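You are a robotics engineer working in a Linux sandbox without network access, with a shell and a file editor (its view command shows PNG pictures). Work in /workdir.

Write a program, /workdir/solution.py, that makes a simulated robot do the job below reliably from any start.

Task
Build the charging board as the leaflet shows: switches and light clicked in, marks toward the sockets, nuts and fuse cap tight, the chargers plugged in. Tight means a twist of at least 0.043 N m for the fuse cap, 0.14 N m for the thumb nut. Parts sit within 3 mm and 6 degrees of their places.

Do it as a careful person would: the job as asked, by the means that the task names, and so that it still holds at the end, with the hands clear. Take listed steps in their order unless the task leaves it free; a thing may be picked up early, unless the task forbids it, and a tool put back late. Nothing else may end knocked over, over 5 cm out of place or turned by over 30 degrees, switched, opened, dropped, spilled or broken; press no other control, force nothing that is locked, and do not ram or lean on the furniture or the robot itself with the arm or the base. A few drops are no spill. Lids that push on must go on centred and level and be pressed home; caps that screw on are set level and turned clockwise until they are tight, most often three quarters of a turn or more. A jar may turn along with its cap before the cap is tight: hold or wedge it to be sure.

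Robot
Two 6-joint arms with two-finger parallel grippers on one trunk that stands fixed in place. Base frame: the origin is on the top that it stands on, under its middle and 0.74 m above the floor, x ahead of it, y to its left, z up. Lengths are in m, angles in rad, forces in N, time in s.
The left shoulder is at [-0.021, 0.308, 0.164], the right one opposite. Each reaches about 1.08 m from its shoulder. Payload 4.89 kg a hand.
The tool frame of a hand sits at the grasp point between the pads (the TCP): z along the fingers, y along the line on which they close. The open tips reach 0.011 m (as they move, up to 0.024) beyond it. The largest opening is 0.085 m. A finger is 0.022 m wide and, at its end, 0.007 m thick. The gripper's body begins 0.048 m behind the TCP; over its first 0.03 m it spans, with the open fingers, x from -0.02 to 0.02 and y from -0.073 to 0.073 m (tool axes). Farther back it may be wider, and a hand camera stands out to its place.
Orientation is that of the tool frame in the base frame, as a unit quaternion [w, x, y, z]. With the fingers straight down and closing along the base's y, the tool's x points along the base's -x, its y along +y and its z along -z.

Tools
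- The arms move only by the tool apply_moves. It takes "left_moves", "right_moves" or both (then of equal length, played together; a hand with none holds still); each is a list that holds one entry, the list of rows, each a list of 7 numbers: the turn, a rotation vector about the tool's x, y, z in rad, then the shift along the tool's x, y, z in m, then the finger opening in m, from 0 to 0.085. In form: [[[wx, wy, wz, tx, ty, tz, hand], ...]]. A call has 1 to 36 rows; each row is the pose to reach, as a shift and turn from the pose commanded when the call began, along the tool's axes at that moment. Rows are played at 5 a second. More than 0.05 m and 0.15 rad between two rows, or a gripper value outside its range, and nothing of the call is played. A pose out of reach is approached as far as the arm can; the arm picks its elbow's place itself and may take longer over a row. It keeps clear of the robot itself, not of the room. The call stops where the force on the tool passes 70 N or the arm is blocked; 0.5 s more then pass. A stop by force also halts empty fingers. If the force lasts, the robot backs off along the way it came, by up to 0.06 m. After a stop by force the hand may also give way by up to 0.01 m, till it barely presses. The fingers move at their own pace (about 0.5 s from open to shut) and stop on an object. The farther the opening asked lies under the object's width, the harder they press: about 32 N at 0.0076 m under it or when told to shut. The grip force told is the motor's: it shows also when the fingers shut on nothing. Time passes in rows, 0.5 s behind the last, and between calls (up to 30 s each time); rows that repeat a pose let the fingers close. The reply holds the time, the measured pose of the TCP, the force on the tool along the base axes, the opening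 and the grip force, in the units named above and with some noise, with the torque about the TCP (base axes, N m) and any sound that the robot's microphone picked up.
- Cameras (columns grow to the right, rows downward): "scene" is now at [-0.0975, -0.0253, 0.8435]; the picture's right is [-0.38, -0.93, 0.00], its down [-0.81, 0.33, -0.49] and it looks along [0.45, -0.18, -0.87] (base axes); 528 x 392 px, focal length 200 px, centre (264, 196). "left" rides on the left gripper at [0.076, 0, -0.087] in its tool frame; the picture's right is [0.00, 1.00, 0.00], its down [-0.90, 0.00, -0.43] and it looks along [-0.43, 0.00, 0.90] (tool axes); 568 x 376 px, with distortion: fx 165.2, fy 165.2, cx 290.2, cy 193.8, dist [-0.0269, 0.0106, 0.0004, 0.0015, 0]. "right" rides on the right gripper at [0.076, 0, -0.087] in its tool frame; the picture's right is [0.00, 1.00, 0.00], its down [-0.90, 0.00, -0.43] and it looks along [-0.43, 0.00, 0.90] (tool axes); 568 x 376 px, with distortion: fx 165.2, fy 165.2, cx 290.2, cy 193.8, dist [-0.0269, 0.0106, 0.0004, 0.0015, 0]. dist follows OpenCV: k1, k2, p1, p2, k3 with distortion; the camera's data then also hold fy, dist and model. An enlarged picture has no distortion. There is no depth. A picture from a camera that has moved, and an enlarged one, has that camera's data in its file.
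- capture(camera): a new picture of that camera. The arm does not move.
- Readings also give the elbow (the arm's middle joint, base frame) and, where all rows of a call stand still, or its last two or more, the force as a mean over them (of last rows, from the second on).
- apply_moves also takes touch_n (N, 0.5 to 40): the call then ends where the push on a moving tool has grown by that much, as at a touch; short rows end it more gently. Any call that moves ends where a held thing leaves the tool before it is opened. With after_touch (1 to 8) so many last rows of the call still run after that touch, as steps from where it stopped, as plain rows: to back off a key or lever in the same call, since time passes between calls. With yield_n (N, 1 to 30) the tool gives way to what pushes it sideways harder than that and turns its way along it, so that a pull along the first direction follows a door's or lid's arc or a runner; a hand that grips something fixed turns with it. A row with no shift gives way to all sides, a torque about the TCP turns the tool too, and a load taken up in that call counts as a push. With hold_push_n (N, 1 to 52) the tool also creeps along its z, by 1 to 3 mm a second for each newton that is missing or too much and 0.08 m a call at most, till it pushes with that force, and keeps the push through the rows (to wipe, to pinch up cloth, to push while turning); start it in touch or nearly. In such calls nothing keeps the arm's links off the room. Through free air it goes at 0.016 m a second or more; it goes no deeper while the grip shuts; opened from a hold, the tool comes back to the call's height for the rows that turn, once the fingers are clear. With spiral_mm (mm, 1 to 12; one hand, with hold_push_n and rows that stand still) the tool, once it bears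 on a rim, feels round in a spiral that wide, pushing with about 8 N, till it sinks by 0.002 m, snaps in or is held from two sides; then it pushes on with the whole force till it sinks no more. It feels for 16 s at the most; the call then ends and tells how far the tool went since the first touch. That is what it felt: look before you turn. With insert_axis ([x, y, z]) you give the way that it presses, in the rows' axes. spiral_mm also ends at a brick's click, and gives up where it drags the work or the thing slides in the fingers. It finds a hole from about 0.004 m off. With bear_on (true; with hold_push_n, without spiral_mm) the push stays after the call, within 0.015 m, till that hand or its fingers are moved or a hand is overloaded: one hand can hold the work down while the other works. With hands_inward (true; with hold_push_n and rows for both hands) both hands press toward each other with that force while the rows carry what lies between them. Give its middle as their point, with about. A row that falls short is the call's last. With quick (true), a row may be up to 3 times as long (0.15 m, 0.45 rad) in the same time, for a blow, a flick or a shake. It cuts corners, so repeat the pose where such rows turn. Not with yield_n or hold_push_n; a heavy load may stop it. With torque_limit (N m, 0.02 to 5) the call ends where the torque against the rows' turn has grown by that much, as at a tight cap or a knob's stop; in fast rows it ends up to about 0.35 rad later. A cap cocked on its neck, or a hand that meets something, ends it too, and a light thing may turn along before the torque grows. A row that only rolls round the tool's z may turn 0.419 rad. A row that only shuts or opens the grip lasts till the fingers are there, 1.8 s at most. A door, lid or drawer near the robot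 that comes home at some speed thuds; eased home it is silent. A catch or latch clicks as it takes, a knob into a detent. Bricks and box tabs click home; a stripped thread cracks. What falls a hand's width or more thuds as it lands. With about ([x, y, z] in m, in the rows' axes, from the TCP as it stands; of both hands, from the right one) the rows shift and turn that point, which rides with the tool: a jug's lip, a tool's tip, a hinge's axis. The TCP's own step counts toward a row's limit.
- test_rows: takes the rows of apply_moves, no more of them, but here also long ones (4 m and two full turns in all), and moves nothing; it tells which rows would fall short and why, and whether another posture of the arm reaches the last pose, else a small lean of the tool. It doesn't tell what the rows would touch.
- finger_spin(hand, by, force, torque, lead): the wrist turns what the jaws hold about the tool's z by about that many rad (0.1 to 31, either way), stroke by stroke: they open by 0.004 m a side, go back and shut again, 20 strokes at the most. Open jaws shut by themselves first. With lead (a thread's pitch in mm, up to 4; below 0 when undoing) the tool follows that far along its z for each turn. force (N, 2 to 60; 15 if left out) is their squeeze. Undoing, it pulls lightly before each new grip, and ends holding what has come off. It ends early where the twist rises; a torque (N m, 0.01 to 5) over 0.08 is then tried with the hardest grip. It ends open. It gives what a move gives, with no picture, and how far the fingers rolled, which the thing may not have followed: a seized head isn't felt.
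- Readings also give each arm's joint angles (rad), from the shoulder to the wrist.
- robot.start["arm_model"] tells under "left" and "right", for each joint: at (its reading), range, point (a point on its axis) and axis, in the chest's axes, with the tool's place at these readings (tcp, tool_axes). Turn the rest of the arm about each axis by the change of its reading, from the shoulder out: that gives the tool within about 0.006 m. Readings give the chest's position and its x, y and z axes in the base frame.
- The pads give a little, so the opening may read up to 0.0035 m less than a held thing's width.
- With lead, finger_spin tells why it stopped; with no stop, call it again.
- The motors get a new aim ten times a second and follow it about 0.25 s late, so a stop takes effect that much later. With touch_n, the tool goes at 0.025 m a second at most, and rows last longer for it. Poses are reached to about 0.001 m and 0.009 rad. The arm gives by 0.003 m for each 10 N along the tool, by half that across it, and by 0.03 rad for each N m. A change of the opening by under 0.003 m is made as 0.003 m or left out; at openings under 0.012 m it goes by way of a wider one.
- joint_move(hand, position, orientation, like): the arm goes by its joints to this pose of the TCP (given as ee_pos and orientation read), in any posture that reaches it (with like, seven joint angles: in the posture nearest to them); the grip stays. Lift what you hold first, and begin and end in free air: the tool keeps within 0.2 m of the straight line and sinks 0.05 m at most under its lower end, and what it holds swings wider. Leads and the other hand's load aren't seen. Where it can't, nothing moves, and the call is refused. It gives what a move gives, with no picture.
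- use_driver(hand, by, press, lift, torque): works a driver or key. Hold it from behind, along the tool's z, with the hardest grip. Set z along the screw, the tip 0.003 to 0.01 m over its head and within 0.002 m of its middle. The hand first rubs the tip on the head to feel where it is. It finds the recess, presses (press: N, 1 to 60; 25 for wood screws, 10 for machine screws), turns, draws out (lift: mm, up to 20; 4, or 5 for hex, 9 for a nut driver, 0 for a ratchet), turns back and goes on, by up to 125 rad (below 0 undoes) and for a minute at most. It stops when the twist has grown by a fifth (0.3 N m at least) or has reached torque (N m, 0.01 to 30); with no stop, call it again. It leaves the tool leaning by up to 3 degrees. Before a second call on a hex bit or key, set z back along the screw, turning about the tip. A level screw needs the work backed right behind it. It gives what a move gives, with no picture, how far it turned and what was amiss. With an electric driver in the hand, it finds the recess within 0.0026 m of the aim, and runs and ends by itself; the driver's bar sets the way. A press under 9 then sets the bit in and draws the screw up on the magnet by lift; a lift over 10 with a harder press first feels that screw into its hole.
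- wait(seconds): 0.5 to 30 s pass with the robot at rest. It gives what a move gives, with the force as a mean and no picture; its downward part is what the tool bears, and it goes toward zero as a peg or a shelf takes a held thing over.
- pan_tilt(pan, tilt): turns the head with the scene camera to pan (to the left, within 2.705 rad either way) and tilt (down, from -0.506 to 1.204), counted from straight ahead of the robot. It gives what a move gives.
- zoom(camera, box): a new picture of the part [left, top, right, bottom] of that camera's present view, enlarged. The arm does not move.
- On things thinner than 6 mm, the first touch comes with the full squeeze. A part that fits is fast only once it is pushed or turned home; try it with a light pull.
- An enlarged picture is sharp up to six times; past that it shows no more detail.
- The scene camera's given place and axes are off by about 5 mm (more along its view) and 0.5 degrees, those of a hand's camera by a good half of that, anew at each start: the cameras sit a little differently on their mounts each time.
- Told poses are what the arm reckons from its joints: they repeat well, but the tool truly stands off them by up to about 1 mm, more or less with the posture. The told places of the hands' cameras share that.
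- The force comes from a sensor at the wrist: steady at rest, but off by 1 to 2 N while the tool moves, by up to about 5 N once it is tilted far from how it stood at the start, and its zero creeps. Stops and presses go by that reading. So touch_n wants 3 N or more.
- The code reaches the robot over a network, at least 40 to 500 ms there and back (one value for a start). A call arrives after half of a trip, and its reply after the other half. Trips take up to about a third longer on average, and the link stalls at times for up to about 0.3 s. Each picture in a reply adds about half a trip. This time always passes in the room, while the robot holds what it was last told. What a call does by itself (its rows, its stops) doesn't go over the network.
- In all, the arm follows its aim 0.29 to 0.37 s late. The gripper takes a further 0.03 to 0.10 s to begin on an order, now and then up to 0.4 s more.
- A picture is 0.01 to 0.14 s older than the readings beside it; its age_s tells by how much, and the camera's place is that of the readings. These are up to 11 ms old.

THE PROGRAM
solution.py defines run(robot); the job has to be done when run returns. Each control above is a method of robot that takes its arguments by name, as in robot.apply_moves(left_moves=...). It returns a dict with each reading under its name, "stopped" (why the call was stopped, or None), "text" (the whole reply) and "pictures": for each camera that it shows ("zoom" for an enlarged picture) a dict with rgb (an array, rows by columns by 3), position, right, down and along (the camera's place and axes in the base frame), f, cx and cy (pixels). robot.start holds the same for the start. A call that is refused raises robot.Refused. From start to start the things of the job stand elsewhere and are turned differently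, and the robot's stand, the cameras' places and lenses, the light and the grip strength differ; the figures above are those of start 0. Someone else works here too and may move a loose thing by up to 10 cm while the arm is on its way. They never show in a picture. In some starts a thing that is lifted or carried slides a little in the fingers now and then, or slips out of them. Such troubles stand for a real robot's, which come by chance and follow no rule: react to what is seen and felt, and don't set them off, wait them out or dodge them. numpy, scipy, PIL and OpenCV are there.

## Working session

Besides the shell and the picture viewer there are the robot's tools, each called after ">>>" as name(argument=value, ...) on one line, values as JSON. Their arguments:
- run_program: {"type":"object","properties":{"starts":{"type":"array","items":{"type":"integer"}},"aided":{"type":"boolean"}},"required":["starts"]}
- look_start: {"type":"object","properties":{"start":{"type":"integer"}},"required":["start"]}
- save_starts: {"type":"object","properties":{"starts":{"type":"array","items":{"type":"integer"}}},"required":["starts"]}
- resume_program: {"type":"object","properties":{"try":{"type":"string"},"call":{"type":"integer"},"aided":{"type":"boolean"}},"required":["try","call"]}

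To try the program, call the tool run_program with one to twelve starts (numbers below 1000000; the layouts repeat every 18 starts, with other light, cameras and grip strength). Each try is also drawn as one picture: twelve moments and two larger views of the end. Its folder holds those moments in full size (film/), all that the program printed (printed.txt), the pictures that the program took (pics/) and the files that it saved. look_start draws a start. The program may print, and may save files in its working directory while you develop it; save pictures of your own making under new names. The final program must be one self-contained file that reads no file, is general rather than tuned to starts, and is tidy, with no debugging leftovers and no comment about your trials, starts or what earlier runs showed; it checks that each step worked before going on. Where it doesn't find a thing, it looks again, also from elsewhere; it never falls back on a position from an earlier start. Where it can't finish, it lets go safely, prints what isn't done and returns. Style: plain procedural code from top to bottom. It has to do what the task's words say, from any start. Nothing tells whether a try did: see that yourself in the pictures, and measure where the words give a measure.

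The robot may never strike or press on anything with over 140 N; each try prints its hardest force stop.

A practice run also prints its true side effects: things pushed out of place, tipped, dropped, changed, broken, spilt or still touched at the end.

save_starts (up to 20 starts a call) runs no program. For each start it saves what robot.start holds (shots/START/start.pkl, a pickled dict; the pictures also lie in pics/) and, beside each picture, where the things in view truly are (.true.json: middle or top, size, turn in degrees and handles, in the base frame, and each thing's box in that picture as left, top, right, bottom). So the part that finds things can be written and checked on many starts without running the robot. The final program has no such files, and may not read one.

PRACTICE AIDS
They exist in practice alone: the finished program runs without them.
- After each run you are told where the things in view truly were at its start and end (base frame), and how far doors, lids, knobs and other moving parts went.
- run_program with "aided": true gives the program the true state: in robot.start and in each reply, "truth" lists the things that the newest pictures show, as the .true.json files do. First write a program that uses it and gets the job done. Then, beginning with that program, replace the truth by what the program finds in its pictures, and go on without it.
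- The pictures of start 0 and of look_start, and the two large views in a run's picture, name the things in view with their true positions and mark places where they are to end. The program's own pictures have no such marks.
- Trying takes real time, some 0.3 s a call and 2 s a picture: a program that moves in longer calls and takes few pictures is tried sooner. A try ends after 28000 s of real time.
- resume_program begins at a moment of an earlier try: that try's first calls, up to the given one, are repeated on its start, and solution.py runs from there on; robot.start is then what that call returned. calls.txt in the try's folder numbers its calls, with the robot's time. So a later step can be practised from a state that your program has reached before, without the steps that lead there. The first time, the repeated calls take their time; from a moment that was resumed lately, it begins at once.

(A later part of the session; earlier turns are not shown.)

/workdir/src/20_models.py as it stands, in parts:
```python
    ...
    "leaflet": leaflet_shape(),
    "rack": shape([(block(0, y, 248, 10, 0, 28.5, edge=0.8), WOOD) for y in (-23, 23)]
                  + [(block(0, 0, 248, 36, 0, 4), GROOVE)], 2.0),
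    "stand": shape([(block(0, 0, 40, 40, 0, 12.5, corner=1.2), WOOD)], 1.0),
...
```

```bash
cd /workdir; cat src/45_motion.py src/60_survey.py
```

```text
# ---------------------------------------------------------------- moving

CRUISE = 0.072
ROOM = 0.012


def note_reply(reply):
    """Keep the newest readings, and move what the hands hold along with them."""
    state["reply"] = {**state["reply"], "stopped": None, **reply}
    for hand in HANDS:
        if hand + "_ee_pos" in reply:
            w, x, y, z = reply[hand + "_orientation"]
            note_tool(hand, pose(reply[hand + "_ee_pos"], Rotation.from_quat([x, y, z, w]).as_matrix()))
    return state["reply"]


def note_tool(hand, T):
    state["tool"][hand] = T
    if hand in state["held"]:
        state["held"][hand]["T"] = T @ state["held"][hand]["grip"]


def call(control, **arguments):
    return note_reply(getattr(state["robot"], control)(**arguments))


def tool(hand):
    return state["tool"][hand]


def posture(hand):
    return postures(hand, tool(hand))[0]


def gap(hand):
    """The measured opening of the fingers."""
    return float(np.clip(state["reply"][hand + "_opening"], 0, WIDEST))


def raised(T, height):
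    return shift(0, 0, height) @ T


def line(A, B, step=0.02):
    """Poses on the straight way from A to B."""
    change = np.concatenate([B[:3, 3] - A[:3, 3], turn_vector(B @ inverse(A))])
    count = int(max(np.linalg.norm(change[:3]) / step, np.linalg.norm(change[3:]) / 0.1)) + 1
    return [nudged(A, change * (k + 1) / count) for k in range(count)]


def play(hand, tools, opening=None, **options):
    """Lead the tool through these poses; gives why it was stopped, or None."""
    if opening is not None:
        state["opening"][hand] = float(np.clip(opening, 0, WIDEST))
    stopped = None
    while len(tools) and not stopped:
        back, rows = inverse(tool(hand)), []
        for T in tools[:36]:
            row = np.concatenate([turn_vector(back @ T), (back @ T)[:3, 3], [state["opening"][hand]]])
            if rows and np.linalg.norm(row[:3] - rows[-1][:3]) > 0.148:
                break
            rows.append(row)
        stopped = call("apply_moves", **{hand + "_moves": [np.array(rows).tolist()]}, **options)["stopped"]
        tools = tools[len(rows):]
    return stopped


def set_fingers(hand, opening):
    """Open or shut the fingers where they stand."""
    play(hand, [tool(hand)], opening)


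def stump(hand):
    """The part of an arm that cannot get out of the way, as capsules."""
    return arm(hand, np.zeros(6))[1][:1]


def transit_slack(hand, postures_, gripper, load, boxes, beside):
    """Like slack, for postures on the way: these keep more room, and the hand stays above loose things."""
    balls = gripper if load is None else np.vstack([gripper, load])
    tools = arm(hand, postures_)[0]
    lowest = (tools[:, 2, :3] @ balls[:, :3].T + tools[:, 2, 3:] - balls[:, 3]).min(1)
    return np.minimum(slack(hand, postures_, gripper, boxes, beside, ROOM, load, ROOM), lowest - state["cruise"])


def between(a, b, step=0.05):
    """Postures on the straight way from a to b."""
    count = int(np.abs((b - a) * PACE).max() / step) + 1
    return a + (b - a) * np.arange(1, count + 1)[:, None] / count


def find_way(start, goal, room):
    """The corners of a short way between two postures on which room(postures) is not negative, or None."""
    def free(a, b):
        way = between(a, b)
        needed = cramped * np.clip(1.5 - np.abs((way - start) * PACE).max(1) / 0.4, 0, 1.05)
        return all(np.all(room(way[::-stride]) >= needed[::-stride]) for stride in (6, 1))

    cramped = min(room(start)[0], 0)
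    if free(start, goal):
        return [start, goal]
    random = np.random.default_rng(0)
    for spread in (0.3, 1.0, 2.0):
        nodes = start + (goal - start) * np.clip(random.uniform(-0.3, 1.3, (400, 1)), 0, 1)
        nodes += random.normal(size=(400, 6)) * spread * (0.3, 0.15, 0, 0.3, 0.3, 0.5) * random.uniform(size=(400, 1))
        nodes[:, 2] += random.uniform(0, 0.15 + 0.15 * spread, 400)
        nodes = np.vstack([start, goal, nodes[room(nodes) > 0.005][:100]])
        costs = np.linalg.norm((nodes[:, None] - nodes) * PACE, axis=2) + 0.2
        checked = set()
        for _ in range(250):
            lengths, before = dijkstra(costs, indices=0, return_predecessors=True)
            if np.isinf(lengths[1]):
                break
            way = [1]
            while way[0]:
                way.insert(0, before[way[0]])
            for leg in zip(way, way[1:]):
                if leg not in checked and not free(*nodes[list(leg)]):
                    costs[leg] = costs[leg[::-1]] = np.inf
                    break
                checked.add(leg)
            else:
                return list(nodes[way])
    return None


def way_rows(hand, corners):
    """Tool poses along a way, as far apart as rows may be, with a rest at each corner."""
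    rows = []
    for a, b in zip(corners, corners[1:]):
        tools = arm(hand, np.vstack([a, between(a, b, 0.02)]))[0]
        steps = [max(np.array(apart(A, B)) / (0.044, 0.13)) for A, B in zip(tools, tools[1:])]
        covered = np.concatenate([[0], np.cumsum(steps)])
        shares = np.interp(np.linspace(0, covered[-1], int(covered[-1]) + 2)[1:], covered, np.linspace(0, 1, len(covered)))
        leg = list(arm(hand, a + (b - a) * shares[:, None])[0])
        rows += leg + leg[-1:]
    return rows


def rise(hand, low, room):
    """The lowest pose straight above low from which the hand can travel."""
    tops = [raised(low, height) for height in np.arange(0, 0.25, 0.01)]
    gaps = room(postures(hand, tops))
    return tops[np.argmax(np.minimum(gaps, 0.002))]


def perches(hand):
    """Postures in which an idle arm can wait, the nearest first."""
    now = posture(hand)
    grid = np.array([(heading, reach, height, 0, PI / 2, np.clip(now[5], -2.8, 2.8)) for heading in np.arange(-2.8, 2.81, 0.2)
                     for reach in (0.25, 0.4, 0.55) for height in (0.35, 0.5)])
    grid = grid[slack(hand, grid, hand_balls(WIDEST), obstacles(), whole_arm(other(hand), posture(other(hand))), 0.03) > 0]
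    return grid[np.argsort(np.linalg.norm((grid - now) * PACE, axis=1))]


def make_room(hand, tools):
    """Move this arm, if need be, out of the way of the other one, which is to pass through these poses."""
    swept = link_balls(whole_arm(other(hand), postures(other(hand), tools))).reshape(1, -1, 4)
    if capsule_gaps(swept, whole_arm(hand, posture(hand)))[0] > 0.025:
        return
    choices = perches(hand)
    gaps = capsule_gaps(swept, whole_arm(hand, choices))
    for k in np.argsort(-np.minimum(gaps, 0.1), kind="stable")[:5]:
        if gaps[k] > 0.01 and perch(hand, choices[k]):
            return
    raise RuntimeError(f"the {hand} arm cannot make room")


def route(hand, goal, beside):
    """Tool poses from here straight up, across, and straight down to goal, or None."""
    load = state["held"].get(hand)
    gripper = hand_balls(gap(hand) if load else max(gap(hand), state["opening"][hand]))
    balls, boxes = load and load_balls(load["kind"], load["grip"]), obstacles([load])

    def room(postures_):
        return transit_slack(hand, postures_, gripper, balls, boxes, beside)

    here = tool(hand)
    first, last = rise(hand, here, room), rise(hand, goal, room)
    corners = find_way(*postures(hand, [first, last]), room)
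    if corners is None:
        return None
    up = line(here, first) + [first] if apart(here, first)[0] > 0.002 else []
    down = line(last, goal) + [goal] if apart(last, goal)[0] > 0.002 else []
    return up + way_rows(hand, corners) + down


def follow(hand, tools, opening=None):
    stopped = play(hand, tools, opening)
    distance, angle = apart(tool(hand), tools[-1])
    if stopped or distance > 0.01 or angle > 0.06:
        raise RuntimeError(f"the {hand} arm did not arrive: {stopped or 'it fell short'}")


def perch(hand, goal):
    """Move an idle arm to a posture, round the other arm as it stands; tells whether there was a way."""
    tools = route(hand, arm(hand, goal)[0][0], whole_arm(other(hand), posture(other(hand))))
    if tools:
        follow(hand, tools)
    return bool(tools)


def travel(hand, goal, onward=()):
    """Bring the tool to goal; the other arm makes room for that, and for the poses onward."""
    tools = route(hand, goal, stump(other(hand)))
    if tools is None:
        raise RuntimeError(f"the {hand} arm finds no way")
    make_room(other(hand), tools + list(onward))
    follow(hand, tools)


# ---------------------------------------------------------------- the table, seen from above

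def find_table(picture):
    """Note the outline of the grey top that the robot stands on, and the wall where there is one."""
    ground = np.stack(np.meshgrid(np.arange(-0.8, 1.4, 0.005), np.arange(-1.3, 1.3, 0.005), 0.0), axis=-1)[:, :, 0]
    pixels = project(picture, ground)
    seen = pixels_at(picture["robot"], pixels) > 8.9
    colours = pixels_at(cv2.GaussianBlur(picture["rgb"].astype(np.float32), (0, 0), 1.2), pixels)
    near = seen & (np.linalg.norm(ground, axis=2) < 0.25)
    light, warmth, green = np.moveaxis(tones(colours, np.median(colours[near], axis=0)), -1, 0)
    even = cv2.morphologyEx(light, cv2.MORPH_GRADIENT, np.ones((5, 5))) < 0.15
    grey = even & seen & (np.abs(warmth) < 0.05) & (np.abs(green) < 0.04) & (np.abs(light) < 0.6)
    grey = cv2.morphologyEx(grey.astype(np.uint8), cv2.MORPH_OPEN, np.ones((7, 7)))
    _, patches, sizes, _ = cv2.connectedComponentsWithStats(grey)
    top = ground[(grey > 0) & (sizes[patches, cv2.CC_STAT_AREA] > 400)]
    wall = ground[even & seen & (green > 0.09) & (np.linalg.norm(ground, axis=2) < 1.4)]
    if len(wall) > 2000:
        angles, distances = np.radians(np.arange(0, 360, 0.5)), np.arange(0, 1.5, 0.004)
        wrong = [np.searchsorted(np.sort(wall[::5] @ n), distances) - np.searchsorted(np.sort(top[::5] @ n), distances)
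                 for n in np.stack([np.cos(angles), np.sin(angles), 0 * angles], axis=1)]
        i, j = np.unravel_index(cv2.GaussianBlur(np.array(wrong, float), (0, 0), 2).argmin(), np.shape(wrong))
        state["room"] = [(spin(EZ, angles[i]) @ shift(distances[j] + 0.5, 0, 0), np.array([0.5, 3, 3]), 0.0)]
        top = top[top @ turn(EZ * angles[i])[:, 0] < distances[j]]
    middle, size, angle = cv2.minAreaRect(top[:, :2].astype(np.float32))
    state["table"] = (shift(*middle, 0) @ spin(EZ, np.radians(angle)), np.array(size) / 2)


def inside_table(points):
    """How far each point lies inside the table's outline."""
    frame, half = state["table"]
    return np.min(half - np.abs(carry(inverse(frame), points)[..., :2]), axis=-1)


def table_spots(step, margin):
    """Points all over the table within reach of an arm."""
    spots = np.stack(np.meshgrid(np.arange(-0.3, 1.1, step), np.arange(-1.2, 1.2, step), 0.0), axis=-1).reshape(-1, 3)
    spots = spots[np.hypot(spots[:, 0] - FOOT[0], np.abs(spots[:, 1]) + FOOT[1]) < 0.95]
    return spots[inside_table(spots) > margin]


def clear_view(eye):
    """Move the arms to where they hide least of the table from the scene camera."""
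    spots = table_spots(0.04, 0.02)
    ways = (spots - eye) / np.linalg.norm(spots - eye, axis=1, keepdims=True)
    worth = np.exp(-np.sum((spots - spots.mean(0)) ** 2, axis=1) / 0.3)
    for hand in HANDS:
        choices = perches(hand)
        balls = link_balls(whole_arm(hand, choices)) - (*eye, 0)
        hidden = np.sum(balls[..., :3] ** 2, axis=2)[..., None] - (balls[..., :3] @ ways.T) ** 2 < (balls[..., 3:] + 0.01) ** 2
        costs = hidden.any(1) @ worth + 0.15 * np.sum(((choices - posture(hand)) * PACE) ** 2, axis=1)
        any(perch(hand, choices[k]) for k in np.argsort(costs)[:5])


def overview(times=3):
    """The whole table in one fine picture, pieced together from enlarged views of the scene camera."""
    middle = table_spots(0.05, 0).mean(0) - state["eye"]["scene"]
    call("pan_tilt", pan=float(np.arctan2(middle[1], middle[0])), tilt=1.2)
    clear_view(state["eye"]["scene"])
    raw = call("capture", camera="scene")["pictures"]["scene"]
    wide = prepare("scene", raw)
    find_table(wide)
    size = np.array(raw["rgb"].shape[1::-1])
    spots = table_spots(0.02, 0)
    pixels = np.clip(project(wide, np.vstack([spots, spots + 0.05 * EZ])), 0, size)
    coarse = cv2.resize(raw["rgb"], None, fx=times, fy=times, interpolation=cv2.INTER_CUBIC).astype(np.float32)
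    fine, tile = coarse.copy(), size // times
    for top in np.arange(pixels[:, 1].min(), pixels[:, 1].max(), tile[1] - 2):
        band = pixels[(pixels[:, 1] >= top) & (pixels[:, 1] <= top + tile[1]), 0]
        for left in np.arange(band.min(), band.max(), tile[0] - 2):
            corner = np.minimum((left, top), size - tile).astype(int)
            part = call("zoom", camera="scene", box=[*corner.tolist(), *(corner + tile).tolist()])["pictures"]["zoom"]
            scale = times * raw["f"] / part["f"]
            warp = np.array([[scale, 0, times * raw["cx"] - scale * part["cx"]], [0, scale, times * raw["cy"] - scale * part["cy"]]])
            warp[:, 2] += (scale - 1) / 2
            patch_ = cv2.warpAffine(np.dstack([part["rgb"], np.ones(part["rgb"].shape[:2])]).astype(np.float32), warp, tuple(size * times))
            covered = patch_[..., 3] > 0.999
            fine[covered] = patch_[covered, :3] * np.median((coarse[covered] + 1) / (patch_[covered, :3] + 1), axis=0)
    return prepare("scene", dict(raw, rgb=fine, f=times * raw["f"], cx=times * raw["cx"], cy=times * raw["cy"]))


def begin(robot):
    state.update(robot=robot, reply={}, tool={}, eye={}, mount={}, things=[], held={}, room=[], cruise=0.3)
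    note_reply(robot.start)
    for camera, raw in robot.start["pictures"].items():
        state["mount"][camera] = np.eye(4)
        state["eye"][camera] = raw["position"] if camera == "scene" else inverse(tool(camera)) @ told_view(raw)
    state["opening"] = {hand: gap(hand) for hand in HANDS}
    find_table(prepare("scene", robot.start["pictures"]["scene"]))
```

```bash
cd /workdir; cat src/50_vision.py src/55_finding.py
```

```text
# ---------------------------------------------------------------- pictures

POLE = [(np.array([a]), np.array([b]), radius) for a, b, radius in (
    ((0, 0, 0.01), (0, 0, 0.04), 0.056), ((-0.105, 0, 0.097), (0.045, 0, 0.097), 0.033), ((-0.015, 0, 0.1), (-0.14, 0, 0.7), 0.025))]


def told_view(raw):
    """The camera's pose as the robot tells it."""
    axes = np.stack([raw["right"], raw["down"], raw["along"]], axis=1)
    return pose(raw["position"], Rotation.from_matrix(axes).as_matrix())


def view(picture):
    """The camera's true pose, as far as it is known."""
    return picture["told"] @ state["mount"][picture["camera"]]


def project(picture, points):
    """Pixel places of points."""
    v = carry(inverse(view(picture)), points)
    return v[..., :2] / np.maximum(v[..., 2:], 1e-3) * picture["f"] + picture["centre"]


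def unproject(picture, pixels, height=0.0):
    """The points at that height that these pixels show."""
    T = view(picture)
    flat = (np.asarray(pixels) - picture["centre"]) / picture["f"]
    rays = flat @ T[:3, :2].T + T[:3, 2]
    return T[:3, 3] + rays * (height - T[2, 3]) / np.minimum(rays[..., 2:], -0.02)


def robot_depth(picture):
    """For each pixel, how far off it shows the robot itself; far where it does not."""
    balls = [link_balls(POLE)[0]]
    for hand in HANDS:
        balls += [link_balls(arm(hand, posture(hand))[1])[0] + (0, 0, 0, 0.012),
                  placed(tool(hand)[None], hand_balls(gap(hand)))[0] + (0, 0, 0, 0.0015 if hand == picture["camera"] else 0.012)]
    balls = np.vstack(balls)
    v = carry(inverse(view(picture)), balls[:, :3])
    reach = np.linalg.norm(v, axis=1)
    depth = np.full(picture["rgb"].shape[:2], 9, np.float32)
    for k in np.argsort(-reach):
        if v[k, 2] > balls[k, 3] + 0.002:
            axis = v[k] / reach[k]
            across = np.cross(axis, EY) / np.linalg.norm(np.cross(axis, EY))
            ring = drum(0, 0, (2000 * balls[k, 3] * reach[k] / np.sqrt(reach[k] ** 2 - balls[k, 3] ** 2), 0))
            rim = carry(view(picture), v[k] + ring[:, :2] @ [across, np.cross(axis, across)])
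            cv2.fillConvexPoly(depth, np.clip(project(picture, rim), -9999, 9999).round().astype(np.int32), float(reach[k]))
    return depth


def prepare(camera, raw):
    """A camera's picture with what the matching needs."""
    picture = {"camera": camera, "told": told_view(raw), "rgb": raw["rgb"], "f": raw["f"],
               "centre": np.array([raw["cx"], raw["cy"]]) - 0.5,
               "root": cv2.GaussianBlur(np.sqrt(raw["rgb"].astype(np.float32)), (0, 0), 0.9)}
    picture["robot"] = robot_depth(picture)
    return picture


def take(hand, points):
    """A picture from a hand's camera, enlarged to show these points."""
    raw = state["robot"].start["pictures"][hand]
    size = np.array(raw["rgb"].shape[1::-1])
    v = carry(inverse(tool(hand) @ state["eye"][hand]), points)
    flat = np.clip(v[:, :2] / np.maximum(v[:, 2:], 0.01), -2, 2)
    pixels = flat * (1 + raw["dist"][0] * np.minimum(np.sum(flat ** 2, axis=1, keepdims=True), 1)) * raw["f"] + (raw["cx"], raw["cy"])
    pixels = np.clip(pixels, 0, size)
    half = size / 2 * np.clip(np.max((np.ptp(pixels, axis=0) + 8) / size), 1 / 6, 0.9)
    middle = np.clip((pixels.min(0) + pixels.max(0)) / 2, half, size - half)
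    box = np.concatenate([middle - half, middle + half]).round().astype(int).tolist()
    raw = call("zoom", camera=hand, box=box)["pictures"]["zoom"]
    note_tool(hand, told_view(raw) @ inverse(state["eye"][hand]))
    return prepare(hand, raw)


def outline(thing, margin=0.0):
    """Points round a thing."""
    points = carry(thing["T"], MODELS[thing["kind"]]["hull"])
    return (points[:, None] + margin * np.array([EX, -EX, EY, -EY])).reshape(-1, 3) if margin else points


def cast(things, eye, targets):
    """For rays from eye through targets: where each first meets a thing, as a share of the way, and the colour there."""
    nearest, colours = np.full(len(targets), np.inf), np.full(len(targets), GREY)
    reach = np.linalg.norm(targets - eye, axis=1)
    ways = (targets - eye) / reach[:, None]
    for thing in things:
        model, local = MODELS[thing["kind"]], carry(inverse(thing["T"]), eye)
        towards = carry(thing["T"], model["middle"]) - eye
        aimed = np.flatnonzero(towards @ towards - np.maximum(ways @ towards, 0) ** 2 < model["radius"] ** 2)
        if not len(aimed):
            continue
        rays = ways[aimed] @ thing["T"][:3, :3]
        for planes, colour, (middle, radius) in zip(model["planes"], model["colours"], model["bounds"]):
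            near = np.flatnonzero((middle - local) @ (middle - local) - (rays @ (middle - local)) ** 2 < radius ** 2)
            if not len(near):
                continue
            heights = planes[:, :3] @ local + planes[:, 3]
            closing = -(planes[:, :3] / np.where(np.abs(heights) < 1e-9, 1e-9, heights)[:, None]) @ rays[near].T
            enter = closing[heights > 0].min(0, initial=1e9)
            leave = closing[heights <= 0].max(0, initial=0)
            near = aimed[near]
            hit = (enter > leave) & (enter * reach[near] * np.minimum(nearest[near], 1e6) > 1)
            nearest[near[hit]] = 1 / (enter[hit] * reach[near[hit]])
            colours[near[hit]] = colour
    return nearest, colours


# ---------------------------------------------------------------- fitting things to the edges in pictures

def visible_edges(picture, thing, others, most=600):
    """A thing's edge samples in view: points and tangents in its own frame, and the colour step due across each."""
    eye, T = view(picture)[:3, 3], thing["T"]
    edges = MODELS[thing["kind"]]["edges"]
    front = [np.sum((edges[:, :3] - carry(inverse(T), eye)) * edges[:, k:k + 3], axis=1) < 0 for k in (6, 9)]
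    edges = edges[(front[0] != front[1]) | (front[0] & (edges[:, 12] > 0))]
    pixels = project(picture, carry(T, edges[:, :3])).round().astype(int)
    inside = np.all((pixels > 4) & (pixels < np.array(picture["rgb"].shape[1::-1]) - 5), axis=1)
    edges, pixels = edges[inside], pixels[inside]
    edges = edges[picture["robot"][pixels[:, 1], pixels[:, 0]] > np.linalg.norm(carry(T, edges[:, :3]) - eye, axis=1)]
    edges = edges[np.linspace(0, len(edges) - 1, min(most, len(edges))).astype(int)]
    points = carry(T, edges[:, :3])
    across = np.cross(points - eye, edges[:, 3:6] @ T[:3, :3].T)
    reach, lengths = np.linalg.norm(points - eye, axis=1), np.linalg.norm(across, axis=1)
    across *= (np.maximum(0.4 * MM, 0.8 * reach / picture["f"]) / np.maximum(lengths, 1e-9))[:, None]
    others = [o for o in others if o is not thing]
    depth, colours = (a.reshape(3, -1) for a in cast([thing] + others, eye, np.vstack([points, points + across, points - across])))
    beside = cast(others, eye, np.vstack([points + 3 * across, points - 3 * across]))[0].reshape(2, -1).min(0)
    keep = ((1 - depth[0]) * reach < 0.6 * MM) & ((1 - beside) * reach < 4 * MM) & (lengths > 0.25 * reach)
    step = np.sqrt(PALETTE[colours[1]]) - np.sqrt(PALETTE[colours[2]])
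    return edges[keep, :3], edges[keep, 3:6], step[keep]


def find_edges(picture, T, edges, reach):
    """For each edge sample: its normal in the picture, the offset along it to the best edge within reach pixels, and its strength."""
    points, tangents, step = edges
    pixels = project(picture, carry(T, points))
    along = project(picture, carry(T, points + 1e-4 * tangents)) - pixels
    normals = along[:, ::-1] * (-1, 1) / np.maximum(np.linalg.norm(along, axis=1, keepdims=True), 1e-9)
    offsets = np.arange(-reach - 1, reach + 1.01, 0.5)
    spots = (pixels + offsets[:, None, None] * normals).astype(np.float32)
    profile = cv2.remap(picture["root"], spots[..., 0], spots[..., 1], cv2.INTER_LINEAR, borderMode=cv2.BORDER_REPLICATE)
    change, size = profile[2:] - profile[:-2], np.linalg.norm(step, axis=1)
    signed, plain = np.sum(change * step, axis=2) / np.maximum(size, 1e-6), np.linalg.norm(change, axis=2)
    strength = np.where(size > 1.5, np.maximum(signed, 0.3 * plain), 0.6 * plain)
    peak = (strength[1:-1] >= strength[:-2]) & (strength[1:-1] > strength[2:])
    merit = np.sqrt(strength[1:-1]) * peak * np.exp(-(offsets[2:-2, None] / reach) ** 2)
    best, n = merit.argmax(0) + 1, np.arange(len(pixels))
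    a, b, c = strength[best - 1, n], strength[best, n], strength[best + 1, n]
    fine = np.clip(0.25 * (a - c) / np.minimum(a - 2 * b + c, -1e-9), -0.25, 0.25)
    return normals, offsets[best + 1] + fine, b * (merit.max(0) > 0)


def edge_terms(picture, thing, edges, reach):
    """The offsets to the picture's edges, their weights, and how they answer to a shift and turn of the thing."""
    normals, offsets, strength = find_edges(picture, thing["T"], edges, reach)
    T, points = view(picture), carry(thing["T"], edges[0])
    v = carry(inverse(T), points)
    slope = np.column_stack([normals, -np.sum(normals * v[:, :2], axis=1) / v[:, 2]]) * picture["f"] / v[:, 2:] @ T[:3, :3].T
    weights = np.minimum(strength / 0.35, 1) * (strength > 0.06) / (1 + (offsets / (0.25 * reach)) ** 2) ** 2 / 4
    of_thing = np.hstack([slope, np.cross(points - thing["T"][:3, 3], slope)])
    of_camera = -np.hstack([slope @ T[:3, :3], np.cross(points - T[:3, 3], slope) @ T[:3, :3]])
    return offsets, weights, of_thing, of_camera


def flat(slide=0.01, swing=0.2):
    """The freedom of a thing that rests on a level top: each row is a likely shift and turn."""
    return np.diag([slide, slide, 0, 0, 0, swing])[[0, 1, 5]]


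def fit(pictures, loose, error, others, mount=0.0):
    """Move things, given as (thing, freedom), till their edges lie on those of the pictures.

    They may be off by error to begin with. With mount, the pictures' camera is set right too.
    """
    bounds = np.cumsum([6 + 3 * len(pictures)] + [len(freedom) for _, freedom in loose])
    total = np.zeros(bounds[-1])
    play_of_mount, wobble = mount * np.array([1, 1, 1, 2, 2, 2]), 0.1 * mount
    for turn_ in range(9):
        normal, pull = np.eye(len(total)), -total
        if turn_ % 3 == 0:
            edges = [[visible_edges(picture, thing, others) for thing, _ in loose] for picture in pictures]
        for i, picture in enumerate(pictures):
            for k, (thing, freedom) in enumerate(loose):
                if len(edges[i][k][0]) < 6:
                    continue
                scale = picture["f"] / np.linalg.norm(thing["T"][:3, 3] - view(picture)[:3, 3])
                reach = np.ceil(np.clip(1.5 * error * scale * 0.65 ** turn_, 2, 40))
                offsets, weights, of_thing, of_camera = edge_terms(picture, thing, edges[i][k], reach)
                terms = np.hstack([of_camera * play_of_mount, of_camera[:, :3] * wobble, of_thing @ freedom.T])
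                which = np.r_[:6, 6 + 3 * i:9 + 3 * i, bounds[k]:bounds[k + 1]]
                normal[np.ix_(which, which)] += terms.T @ (terms * weights[:, None])
                pull[which] += terms.T @ (weights * offsets)
        change = np.linalg.solve(normal, pull)
        total += change
        for k, (thing, freedom) in enumerate(loose):
            place(thing, nudged(thing["T"], change[bounds[k]:bounds[k + 1]] @ freedom))
        if mount:
            camera = pictures[0]["camera"]
            state["mount"][camera] = state["mount"][camera] @ nudged(np.eye(4), change[:6] * play_of_mount)
            for i, picture in enumerate(pictures):
                picture["told"] = picture["told"] @ pose(change[6 + 3 * i:9 + 3 * i] * wobble)


def support(picture, thing, others):
    """The share of a thing's clear edges that the picture bears out; zero if too few are in view."""
    edges = visible_edges(picture, thing, others)
    clear = np.linalg.norm(edges[2], axis=1) > 3
    if clear.sum() < 12:
        return 0.0
    scale = picture["f"] / np.linalg.norm(thing["T"][:3, 3] - view(picture)[:3, 3])
    allowed = max(1.0, 0.5 * MM * scale)
    _, offsets, strength = find_edges(picture, thing["T"], [part[clear] for part in edges], np.ceil(2 * allowed))
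    return np.mean((np.abs(offsets) < allowed) & (strength > 0.2))


def place(thing, T):
    """Give a thing a new pose; what is fitted to it goes along."""
    for part in state["things"]:
        if part.get("on") is thing:
            place(part, T @ inverse(thing["T"]) @ part["T"])
    thing["T"] = T


# ---------------------------------------------------------------- finding things by their colours

def tones(rgb, grey):
    """Lightness, warmth and greenness of colours, counted from the table's grey."""
    r, g, b = np.moveaxis(np.log((np.asarray(rgb, np.float32) + 12) / (np.asarray(grey, np.float32) + 12)), -1, 0)
    return np.stack([(r + g + b) / 3, (r - b) / 2, g - (r + b) / 2], axis=-1)


def pixels_at(image, pixels, outside=0):
    pixels = pixels.astype(np.float32)
    return cv2.remap(image, pixels[..., 0], pixels[..., 1], cv2.INTER_LINEAR, borderValue=outside)


def grid(columns, rows):
    return np.stack(np.meshgrid(columns, rows), axis=-1)


def expected(picture, things, pixels):
    """The colours that these things would give the pixels, and the heights at which they would."""
    eye = view(picture)[:3, 3]
    share, colours = cast(things, eye, unproject(picture, pixels.reshape(-1, 2)))
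    return colours.reshape(pixels.shape[:-1]), eye[2] * (1 - np.minimum(share, 1)).reshape(pixels.shape[:-1])


def even_out(picture):
    """Give a picture its tones, freed of the light's strength and colour."""
    height, width = picture["rgb"].shape[:2]
    pixels = grid(np.arange(4, width, 8), np.arange(4, height, 8))
    colours = expected(picture, state["things"], pixels)[0]
    greys = np.log((pixels_at(cv2.blur(picture["rgb"].astype(np.float32), (5, 5)), pixels) + 12) / (PALETTE[colours] + 12))
    usable = (pixels_at(picture["robot"], pixels) > 8.9) & (inside_table(unproject(picture, pixels)) > 0)
    trust = usable * np.select([colours == GREY, colours == WHITE, colours == BROWN], [1, 0.1, 0.03]) + 1e-6
    x, y = np.moveaxis(pixels / width - 0.5, -1, 0)
    terms = np.stack([1 + 0 * x, x, y, x * x, x * y, y * y], axis=-1)
    field = np.median(greys[trust >= np.sort(trust, axis=None)[-150]], axis=0)
    for tolerance in (0.3, 0.2, 0.15):
        weighted = terms * (trust / (1 + np.sum(((greys - field) / tolerance) ** 2, axis=2)) ** 3)[..., None]
        stiffness = np.diag([0, 1, 1, 1, 1, 1]) * (0.001 * weighted[..., 0].sum() + 0.2)
        field = terms @ np.linalg.solve(np.tensordot(weighted, terms, ((0, 1), (0, 1))) + stiffness, np.tensordot(weighted, greys, ((0, 1), (0, 1))))
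    picture["tones"] = tones(picture["rgb"], cv2.resize(np.exp(field) * (PALETTE[GREY] + 12) - 12, (width, height)))


def likeness(seen):
    """How well tones answer to each colour of the palette, from 0 down to -4; shade may darken them."""
    hues, light = tones(PALETTE, PALETTE[GREY])[:, 1:], seen[..., :1]
    off = (seen[..., None, 1:] - hues) / (0.03 + 0.25 * np.abs(hues) + 0.03 * np.clip(-light, 0, 2)[..., None])
    return -np.minimum(np.maximum(DARKEST - light, 0) / 0.28 + (np.maximum(light - LIGHTEST, 0) / 0.17) ** 2
                       + np.sum(off ** 2, axis=-1) / 2, 4)


def gains(picture, pixels, step, things, height):
    """At each of these pixels, step apart: how much better each colour would explain it than the things do.

    Also whether the pixel tells anything. What is sought stands on the table and is at most of this height.
    """
    if "tones" not in picture:
        even_out(picture)
    fits = likeness(pixels_at(cv2.blur(picture["tones"], (int(step) | 1,) * 2), pixels))
    colours, heights = expected(picture, things, pixels)
    gain = fits - np.take_along_axis(fits, colours[..., None], axis=2)
    gain *= np.where((colours != GREY)[..., None] & (gain > 0), 0.4, 1)
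    over_table = np.maximum(inside_table(unproject(picture, pixels)), inside_table(unproject(picture, pixels, height))) > -0.01
    seen = (pixels_at(picture["robot"], pixels) > 8.9) & (heights < height + 0.02)
    return (np.where(over_table[..., None], gain, -0.5) * seen[..., None]).astype(np.float32), seen


def middle_of(thing):
    return carry(thing["T"], MODELS[thing["kind"]]["middle"])


def slid_to(picture, thing, pixel):
    """The thing slid on its level till its middle shows at the pixel."""
    middle = middle_of(thing)
    return dict(thing, T=shift(*unproject(picture, pixel, middle[2]) - middle) @ thing["T"])


def locate(picture, pixel, guesses, span, others, cells=14):
    """The guesses, each slid to where it explains the picture best within span of the pixel; the best comes first.

    A guess's score is the gain times the area, its fill the mean gain, and seen the share of it that is in view.
    """
    guesses = [slid_to(picture, guess, pixel) for guess in guesses]
    scale = picture["f"] / np.linalg.norm(middle_of(guesses[0]) - view(picture)[:3, 3])
    extents = [np.abs(project(picture, outline(guess)) - pixel).max() for guess in guesses]
    step = max(max(extents) / cells, 1.0)
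    play_ = int(span * scale / step + 0.5)
    steps = np.arange(-cells - play_, cells + play_ + 1) * step
    pixels = pixel + grid(steps, steps)
    gain, seen = gains(picture, pixels, step, others, max(outline(guess)[:, 2].max() for guess in guesses))
    results = []
    for guess, extent in zip(guesses, extents):
        spare = max(cells - int(extent / step) - 1, 0)
        wide, narrow = (slice(k, len(steps) - k) for k in (spare, spare + play_))
        colours = expected(picture, [guess], pixels[narrow, narrow])[0]
        scores = np.zeros((2 * play_ + 1,) * 2, np.float32)
        for colour in set(np.unique(colours)) - {GREY}:
            scores += cv2.matchTemplate(gain[wide, wide, colour], np.float32(colours == colour), cv2.TM_CCORR)
        row, column = np.unravel_index(scores.argmax(), scores.shape)
        shown = seen[wide, wide][row:row + len(colours), column:column + len(colours)][colours != GREY]
        results.append(dict(slid_to(picture, guess, pixel + (np.array([column, row]) - play_) * step), score=scores.max() * (step / scale) ** 2,
                            fill=scores.max() / max(shown.sum(), 1), seen=shown.sum() / max(len(shown), 1)))
    return sorted(results, key=lambda result: -result["score"])


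def rested(kind, T, top=0.0):
    """The pose T lowered or raised till the thing rests at the height top."""
    return raised(T, top - carry(T, MODELS[kind]["hull"])[:, 2].min())


def guesses_for(kind, top=0.0):
    """The ways in which such a thing may rest on a top of this height."""
    lies = [np.eye(4)]
    if kind not in LARGE + ("stand",):
        lies += [spin(EY, PI), spin(EY, PI / 2)] + ([] if kind in ROUND else [spin(EX, PI / 2)])
    poses = [rested(kind, T, top) for T in lies]
    if kind in CHARGERS and top == RACK_TOP:
        poses[0] = shift(0, 0, top)
    yaws = np.linspace(0, 2 * PI, 48 if kind in LARGE else 16, endpoint=False)
    return [{"kind": kind, "T": spin(EZ, yaw) @ T} for T in poses for yaw in (yaws[:1] if kind in ROUND and abs(T[2, 2]) > 0.9 else yaws)]


def twins(thing):
    """The poses in which a thing would show about the same outline."""
    kind, T = thing["kind"], thing["T"]
    if kind in ROUND:
        turns = [np.eye(4), spin(EY, PI)]
    else:
        quarters = (0,) if kind in ("leaflet", "rack", "stand") else (0, 2) if kind in LARGE + ("small switch",) else range(4)
        turns = [spin(EZ, k * PI / 2) for k in quarters]
    about, lowest = pose(MODELS[kind]["middle"]), outline(thing)[:, 2].min()
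    return [rested(kind, T @ about @ change @ inverse(about), lowest) for change in turns]


def pin_down(picture, guesses, error, others):
    """Fit each guess to the picture's edges, and give the one that the picture bears out best."""
    results = []
    for guess in guesses:
        guess = {"kind": guess["kind"], "T": guess["T"]}
        fit([picture], [(guess, flat())], error, others)
        guess.update(locate(picture, project(picture, middle_of(guess)), [guess], 0, others, 30)[0], support=support(picture, guess, others))
        results.append(guess)
    return max(results, key=lambda result: result["score"] * (result["support"] + 0.01) ** 2)


def identify(picture, pixel, guesses, span, others):
    """What lies at the pixel, and how, if it is one of the guesses; else None."""
    short = {}
    for found in locate(picture, pixel, guesses, span, others):
        if found["fill"] > 0.4 and found["seen"] > 0.25:
            short.setdefault((found["kind"], round(found["T"][2, 2]), round(found["T"][2, 3] / 0.015)), found)
    finer = []
    for found in list(short.values())[:4]:
        radius = MODELS[found["kind"]]["radius"]
        near = [dict(found, T=nudged(found["T"], (0, 0, 0, 0, 0, yaw))) for yaw in np.linspace(-0.2, 0.2, 7)]
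        finer.append(locate(picture, project(picture, middle_of(found)), near, 0.15 * radius, others, 20)[0])
    if not finer:
        return None
    found = pin_down(picture, finer, 0.08 * radius + 0.001, others)
    found = pin_down(picture, [dict(found, T=T) for T in twins(found)], 0.002, others)
    return found if found["fill"] > 0.6 and found["support"] > 0.55 else None


def of_kind(kind):
    return [thing for thing in state["things"] if thing["kind"] == kind]


def forget(thing):
    state["things"] = [o for o in state["things"] if o is not thing]


def discover(picture, kinds, tries):
    """Explain what is new in the picture by such things of these kinds as are missing."""
    size = max(MODELS[kind]["radius"] for kind in kinds)
    step = max(size / 16 * picture["f"] / view(picture)[2, 3], 2)
    pixels = grid(*(np.arange(0, n, step) for n in picture["rgb"].shape[1::-1]))
    fresh = np.ones(pixels.shape[:2], np.uint8)
    gain = None
    while tries:
        missing = [kind for kind in kinds if len(of_kind(kind)) < COUNTS[kind]]
        if not missing:
            return
        if gain is None:
            gain = gains(picture, pixels, step, state["things"], max(MODELS[kind]["hull"][:, 2].max() for kind in kinds))[0]
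        colours = [colour for kind in missing for colour in MODELS[kind]["colours"][:1 if kind in LARGE else None]]
        news = cv2.GaussianBlur(gain[..., colours].max(2, initial=0), (0, 0), 5 if kinds[0] in LARGE else 2) * fresh
        row, column = np.unravel_index(news.argmax(), news.shape)
        if news.max() < 0.5:
            return
        pixel = pixels[row, column]
        guesses = [guess for top in tops_at(picture, pixel) for kind in missing for guess in guesses_for(kind, top)]
        found = identify(picture, pixel, guesses, 0.7 * size, state["things"])
        if found:
            state["things"].append(found)
            gain = None
        else:
            patches = cv2.connectedComponents(np.uint8(news > 0.6 * news.max()))[1]
            fresh[cv2.dilate(np.uint8(patches == patches[row, column]), np.ones((7, 7))) > 0] = 0
            tries -= 1


def tops_at(picture, pixel):
    """The heights of the tops on which something may rest that shows at this pixel."""
    covered = any("on" in cover for cover in of_kind("cover"))
    tops = [0.0]
    for kind, top in (("base", 0.04 if covered else 0.034), ("rack", RACK_TOP), ("cover", 0.006)):
        for thing in of_kind(kind):
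            point = carry(inverse(thing["T"]), unproject(picture, pixel, top + 0.015))
            if "on" not in thing and np.all(np.abs(point[:2]) < MODELS[kind]["hull"][:, :2].max(0) + 0.015):
                tops.append(top)
    return tops
```

```bash
cd /workdir; cat dev/debug.py dev/e2.py dev/off.py tmp/t3.py
```

```text
# ---------------------------------------------------------------- dev hooks
import pickle, time, copy, traceback
np.set_printoptions(precision=4, suppress=True, linewidth=170)
DEV = {"n": 0, "t0": time.time(), "truth": {}}
_call = call
def call(control, **arguments):
    t = time.time()
    r = _call(control, **arguments)
    short = {k: (len(v[0]) if k.endswith("_moves") else v) for k, v in arguments.items()}
    extra = ""
    for h in HANDS:
        if h + "_moves" in arguments or arguments.get("hand") == h:
            extra = f"p={np.array(r[h+'_ee_pos'])} F={r[h+'_contact_force']} M={r[h+'_moment']} o={r[h+'_opening']} g={r[h+'_gripper_force']}"
    known = ("time_s", "left_", "right_", "chest", "head")
    words = " | ".join(l for l in r["text"].splitlines() if l.strip() and not l.startswith(known))
    DEV["n"] += 1
    with open("log.txt", "a") as f:
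        f.write(f"[{DEV['n']}] t={r['time_s']} real={time.time()-DEV['t0']:.0f} {control} {short} {extra} {'STOP '+str(r['stopped']) if r['stopped'] else ''} {words[:400] if control not in ('zoom','capture') else ''}\n")
    if r.get("truth"):
        DEV["truth_now"] = r["truth"]
    return r
def note(*a):
    with open("log.txt", "a") as f:
        print("   ", *a, file=f)
def dump(name, **what):
    st = {k: v for k, v in state.items() if k not in ("robot", "reply")}
    st["reply"] = {k: v for k, v in state["reply"].items() if k != "pictures"}
    def slim(p):
        return dict(p, root=None, rgb=cv2.imencode(".png", np.clip(p["rgb"], 0, 255).round().astype(np.uint8))[1], robot=cv2.imencode(".png", (p["robot"] * 5000).astype(np.uint16))[1], tones=None)
    what = {k: slim(v) if isinstance(v, dict) and "rgb" in v else v for k, v in what.items()}
    pickle.dump(dict(what, state=st, truth=DEV.get("truth_now")), open(name + ".pkl", "wb"))
def run(robot):
    begin(robot)
    p = overview()
    call("capture", camera="scene")
    dump("overview", picture=p)
    print(time.time() - DEV["t0"], DEV["t0"] % 10000, state["reply"]["time_s"])
# offline helpers: exec the sources
import glob,pickle,sys,time,json,types
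for _f in sorted(glob.glob('/workdir/src/*.py')): exec(compile(open(_f).read(),_f,'exec'))
np.set_printoptions(precision=4, suppress=True, linewidth=170)
def start(i):
    r=types.SimpleNamespace(start=pickle.load(open(f'/workdir/shots/{i}/start.pkl','rb'))); begin(r); return r
def sv(f,im): cv2.imwrite(f,np.clip(im,0,255).astype(np.uint8)[...,::-1])
def tiles(ims,n):
    H=max(i.shape[0] for i in ims); W=max(i.shape[1] for i in ims)
    ims=[np.pad(np.clip(i,0,255).astype(np.uint8),((0,H-i.shape[0]),(0,W-i.shape[1]),(0,0))) for i in ims]
    ims=ims+[0*ims[0]]*(-len(ims)%n)
    return np.vstack([np.hstack(ims[i:i+n]) for i in range(0,len(ims),n)])
def restore(f):
    d=pickle.load(open(f,'rb')); state.clear(); state.update(d['state'])
    for k,v in d.items():
        if isinstance(v,dict) and 'rgb' in v:
            v['rgb']=cv2.imdecode(v['rgb'],-1); v['robot']=cv2.imdecode(v['robot'],-1).astype(np.float32)/5000
            v['root']=cv2.GaussianBlur(np.sqrt(v['rgb'].astype(np.float32)),(0,0),0.9); v.pop('tones',None)
    return d
def draw(p,things=None,scale=1,label=True):
    im=cv2.resize(np.clip(p['rgb'],0,255).astype(np.uint8),None,fx=scale,fy=scale,interpolation=cv2.INTER_CUBIC)
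    for t in (state['things'] if things is None else things):
        P,Tn,st=visible_edges(p,t,state["things"],most=1500)
        if not len(P): continue
        for (u,v),s in zip(project(p,carry(t['T'],P)),st):
            cv2.circle(im,(int(round((u+.5)*scale-.5)),int(round((v+.5)*scale-.5))),0,(0,255,0) if np.linalg.norm(s)>1.5 else (255,0,255),-1)
        if label:
            u,v=project(p,middle_of(t))*scale
            cv2.putText(im,t['kind'][:7],(int(u)-15,int(v)+int(32*scale)),0,0.4,(255,255,0))
    return im
NAMES={'charging board base':'base','socket module':'socket','board cover':'cover','phone charger':'charger'}
def true_things(i):
    seen={}
    for f in glob.glob(f'/workdir/shots/{i%18}/pics/*.true.json'):
        for t in json.load(open(f))['things']: seen[(t['name'],tuple(t['centre']))]=t
    return list(seen.values())
exec(open('/workdir/dev/off.py').read())
ims=[]
_id=identify
def identify(picture,pixel,guesses,span,others):
    r=_id(picture,pixel,guesses,span,others)
    if r is None: rej.append(pixel)
    return r
for f in sys.argv[1:]:
    d=restore(f); p=d['picture']; rej=[]
    if not isinstance(state['table'],tuple):
        m,s,a=cv2.minAreaRect(state['table']); state['table']=(shift(*m,0)@spin(EZ,np.radians(a)),np.array(s)/2)
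    t=time.time()
    for k in ('leaflet','cover','base','rack'):
        p.pop('tones',None); discover(p,[k],3)
    t1=time.time(); p.pop('tones',None)
    discover(p,[k for k in COUNTS if k not in LARGE+('fuse',)],12)
    print(f,'%.1f %.1f'%(t1-t,time.time()-t1),'rej',len(rej),'missing',{k:COUNTS[k]-len(of_kind(k)) for k in COUNTS if len(of_kind(k))<COUNTS[k] and k!='fuse'})
    tr=true_things(int(f.split('_start')[1].split('/')[0]))
    for t in state['things']:
        c=[x for x in tr if NAMES.get(x['name'],x['name']) in t['kind']]
        x=min(c,key=lambda x:np.linalg.norm(x['centre']-middle_of(t))) if c else None
        R=t['T'][:3,:3]; yaw=np.degrees(np.arctan2(R[1,0],R[0,0]) if abs(R[2,2])>.9 else np.arctan2(-R[1,2],-R[0,2]))
        odd=t['support']<0.8 or t['fill']<1.2 or (x is not None and (np.linalg.norm(middle_of(t)-x['centre'])>0.025 or abs(np.degrees(np.arccos(R[2,2]))-x['tilt'])>5 or (x['tilt']==0 and t['kind'] not in ROUND and abs((yaw-x['yaw']+180)%360-180)>5)))
        if odd or len(sys.argv)<3: print('  %-14s'%t['kind'],middle_of(t),'up',R[2].round().astype(int),'score %.1f fill %.2f seen %.2f sup %.2f'%(t['score']*1e4,t['fill'],t['seen'],t['support']), '' if x is None else 'err %s dyaw %.0f'%(((middle_of(t)-x['centre'])*1e3).round(),(yaw-x['yaw']+180)%360-180))
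    uv=np.vstack([project(p,outline(t)) for t in state['things'] if t['kind']!='leaflet']); lo=np.maximum(uv.min(0)-70,0).astype(int); hi=(uv.max(0)+70).astype(int)
    im=draw(p)
    for q in rej: cv2.circle(im,(int(q[0]),int(q[1])),6,(255,0,0),2)
    ims.append(im[lo[1]:hi[1],lo[0]:hi[0]])
sv('/workdir/tmp/a.png',tiles(ims,3) if len(ims)>1 else cv2.resize(ims[0],None,fx=2,fy=2))
```

View /workdir/start0/pics/000_scene.png

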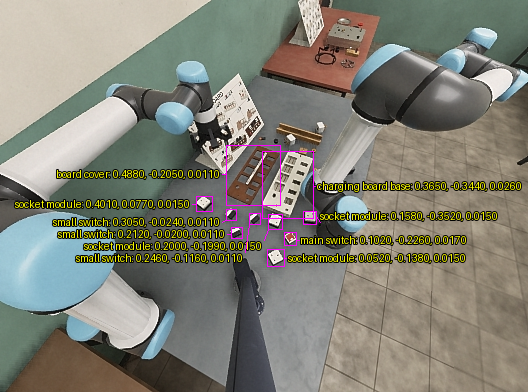

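```bash
cd /workdir; sed -i 's/block(0, y, 248, 10/block(0, y, 260, 10/; s/block(0, 0, 248, 36/block(0, 0, 260, 36/' src/20_models.py; time python tmp/t3.py runs/010_start*/overview.pkl
```

```text
runs/010_start0/overview.pkl 0.9 17.3 rej 12 missing {'black charger': 2}
  stand          [ 0.4878 -0.4848  0.0403] up [0 0 1] score 60.0 fill 3.03 seen 1.00 sup 0.58 
  fuse cap       [ 0.6342 -0.3961  0.0118] up [-1  0  0] score 24.7 fill 3.19 seen 1.00 sup 1.00 err [-13.  -2.   2.] dyaw 123
runs/010_start11/overview.pkl 1.2 16.5 rej 16 missing {'leaflet': 1, 'stand': 1, 'black charger': 2}
  cover          [ 0.4658 -0.1978  0.0105] up [0 0 1] score 1242.7 fill 2.86 seen 1.00 sup 0.77 err [12. -3. -0.] dyaw 1
  base           [ 0.3035 -0.276   0.026 ] up [0 0 1] score 1667.6 fill 3.51 seen 1.00 sup 0.79 err [ 9. -3.  0.] dyaw 0
  small switch   [-0.03    0.1162  0.011 ] up [1 0 0] score 41.4 fill 2.52 seen 1.00 sup 0.79 err [ 5. -4.  0.] dyaw 155
  small switch   [-0.0521 -0.2097  0.011 ] up [1 0 0] score 13.6 fill 0.85 seen 1.00 sup 0.96 err [ 7. -6.  0.] dyaw 156
  thumb nut      [ 0.3752 -0.4978  0.0108] up [-1  0  0] score 15.9 fill 2.61 seen 1.00 sup 0.79 err [12. -6.  2.] dyaw 21
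  fuse cap       [ 0.4255 -0.4822  0.0095] up [ 0  0 -1] score 21.9 fill 2.79 seen 1.00 sup 0.99 err [13. -5. -0.] dyaw -45
  thumb nut      [ 0.29   -0.4902  0.0108] up [-1  0  0] score 8.9 fill 2.13 seen 0.69 sup 0.88 err [11. -5.  2.] dyaw -157
runs/010_start5/overview.pkl 0.9 14.7 rej 12 missing {'stand': 1, 'black charger': 1}
  white charger  [ 0.3523 -0.5935  0.021 ] up [1 0 0] score 53.6 fill 1.63 seen 1.00 sup 0.66 
  white charger  [ 0.7833 -0.3706  0.0281] up [0 0 1] score 63.9 fill 1.85 seen 1.00 sup 0.74 
  thumb nut      [ 0.3059 -0.4426  0.0085] up [0 0 1] score 14.2 fill 2.81 seen 1.00 sup 0.79 err [-1.  6. -0.] dyaw 141
  fuse cap       [ 0.5916 -0.4662  0.0118] up [-1  0  0] score 24.0 fill 3.07 seen 1.00 sup 0.99 err [-3. 10.  2.] dyaw -17
  black charger  [ 0.5555 -0.7022  0.0281] up [0 0 1] score 30.8 fill 0.86 seen 1.00 sup 0.91 
runs/010_start7/overview.pkl 0.9 17.9 rej 12 missing {'stand': 1}
  leaflet        [0.5805 0.0043 0.1311] up [0 0 1] score 4031.3 fill 2.97 seen 0.99 sup 0.79 
  black charger  [ 0.6562 -0.3885  0.021 ] up [1 0 0] score 93.8 fill 2.64 seen 1.00 sup 0.65 
  white charger  [ 0.7801 -0.3421  0.0281] up [0 0 1] score 66.8 fill 1.95 seen 1.00 sup 0.78 
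  fuse cap       [ 0.7371 -0.2898  0.0095] up [ 0  0 -1] score 25.8 fill 3.07 seen 1.00 sup 0.99 err [ 2. -5. -1.] dyaw -28
  black charger  [ 0.6011 -0.5992  0.0281] up [0 0 1] score 45.4 fill 1.16 seen 1.00 sup 0.89 
runs/010_start8/overview.pkl 0.8 16.8 rej 12 missing {'stand': 1}
  leaflet        [ 0.6373 -0.06    0.1311] up [0 0 1] score 4026.8 fill 2.96 seen 1.00 sup 0.80 
  white charger  [ 0.5741 -0.597   0.021 ] up [1 0 0] score 59.8 fill 1.59 seen 1.00 sup 0.60 
  fuse cap       [ 0.7063 -0.4227  0.0118] up [-1  0  0] score 25.5 fill 3.05 seen 1.00 sup 1.00 err [-3. 10.  2.] dyaw -140
  black charger  [ 0.1044 -0.3671  0.0281] up [ 0  0 -1] score 12.5 fill 1.68 seen 0.29 sup 0.61 
runs/010_start9/overview.pkl 0.8 18.0 rej 12 missing {'stand': 1, 'socket': 1, 'main switch': 1, 'black charger': 1}
  leaflet        [0.616  0.0371 0.1311] up [0 0 1] score 3679.3 fill 2.76 seen 0.99 sup 0.74 
  rack           [0.1702 0.0634 0.0142] up [0 0 1] score 517.2 fill 3.29 seen 1.00 sup 0.67 
  fuse cap       [0.1715 0.2987 0.0095] up [ 0  0 -1] score 18.2 fill 2.98 seen 1.00 sup 1.00 err [ 0. -1. -1.] dyaw -54
real	1m48.475s
user	2m25.071s
sys	0m2.565s
```

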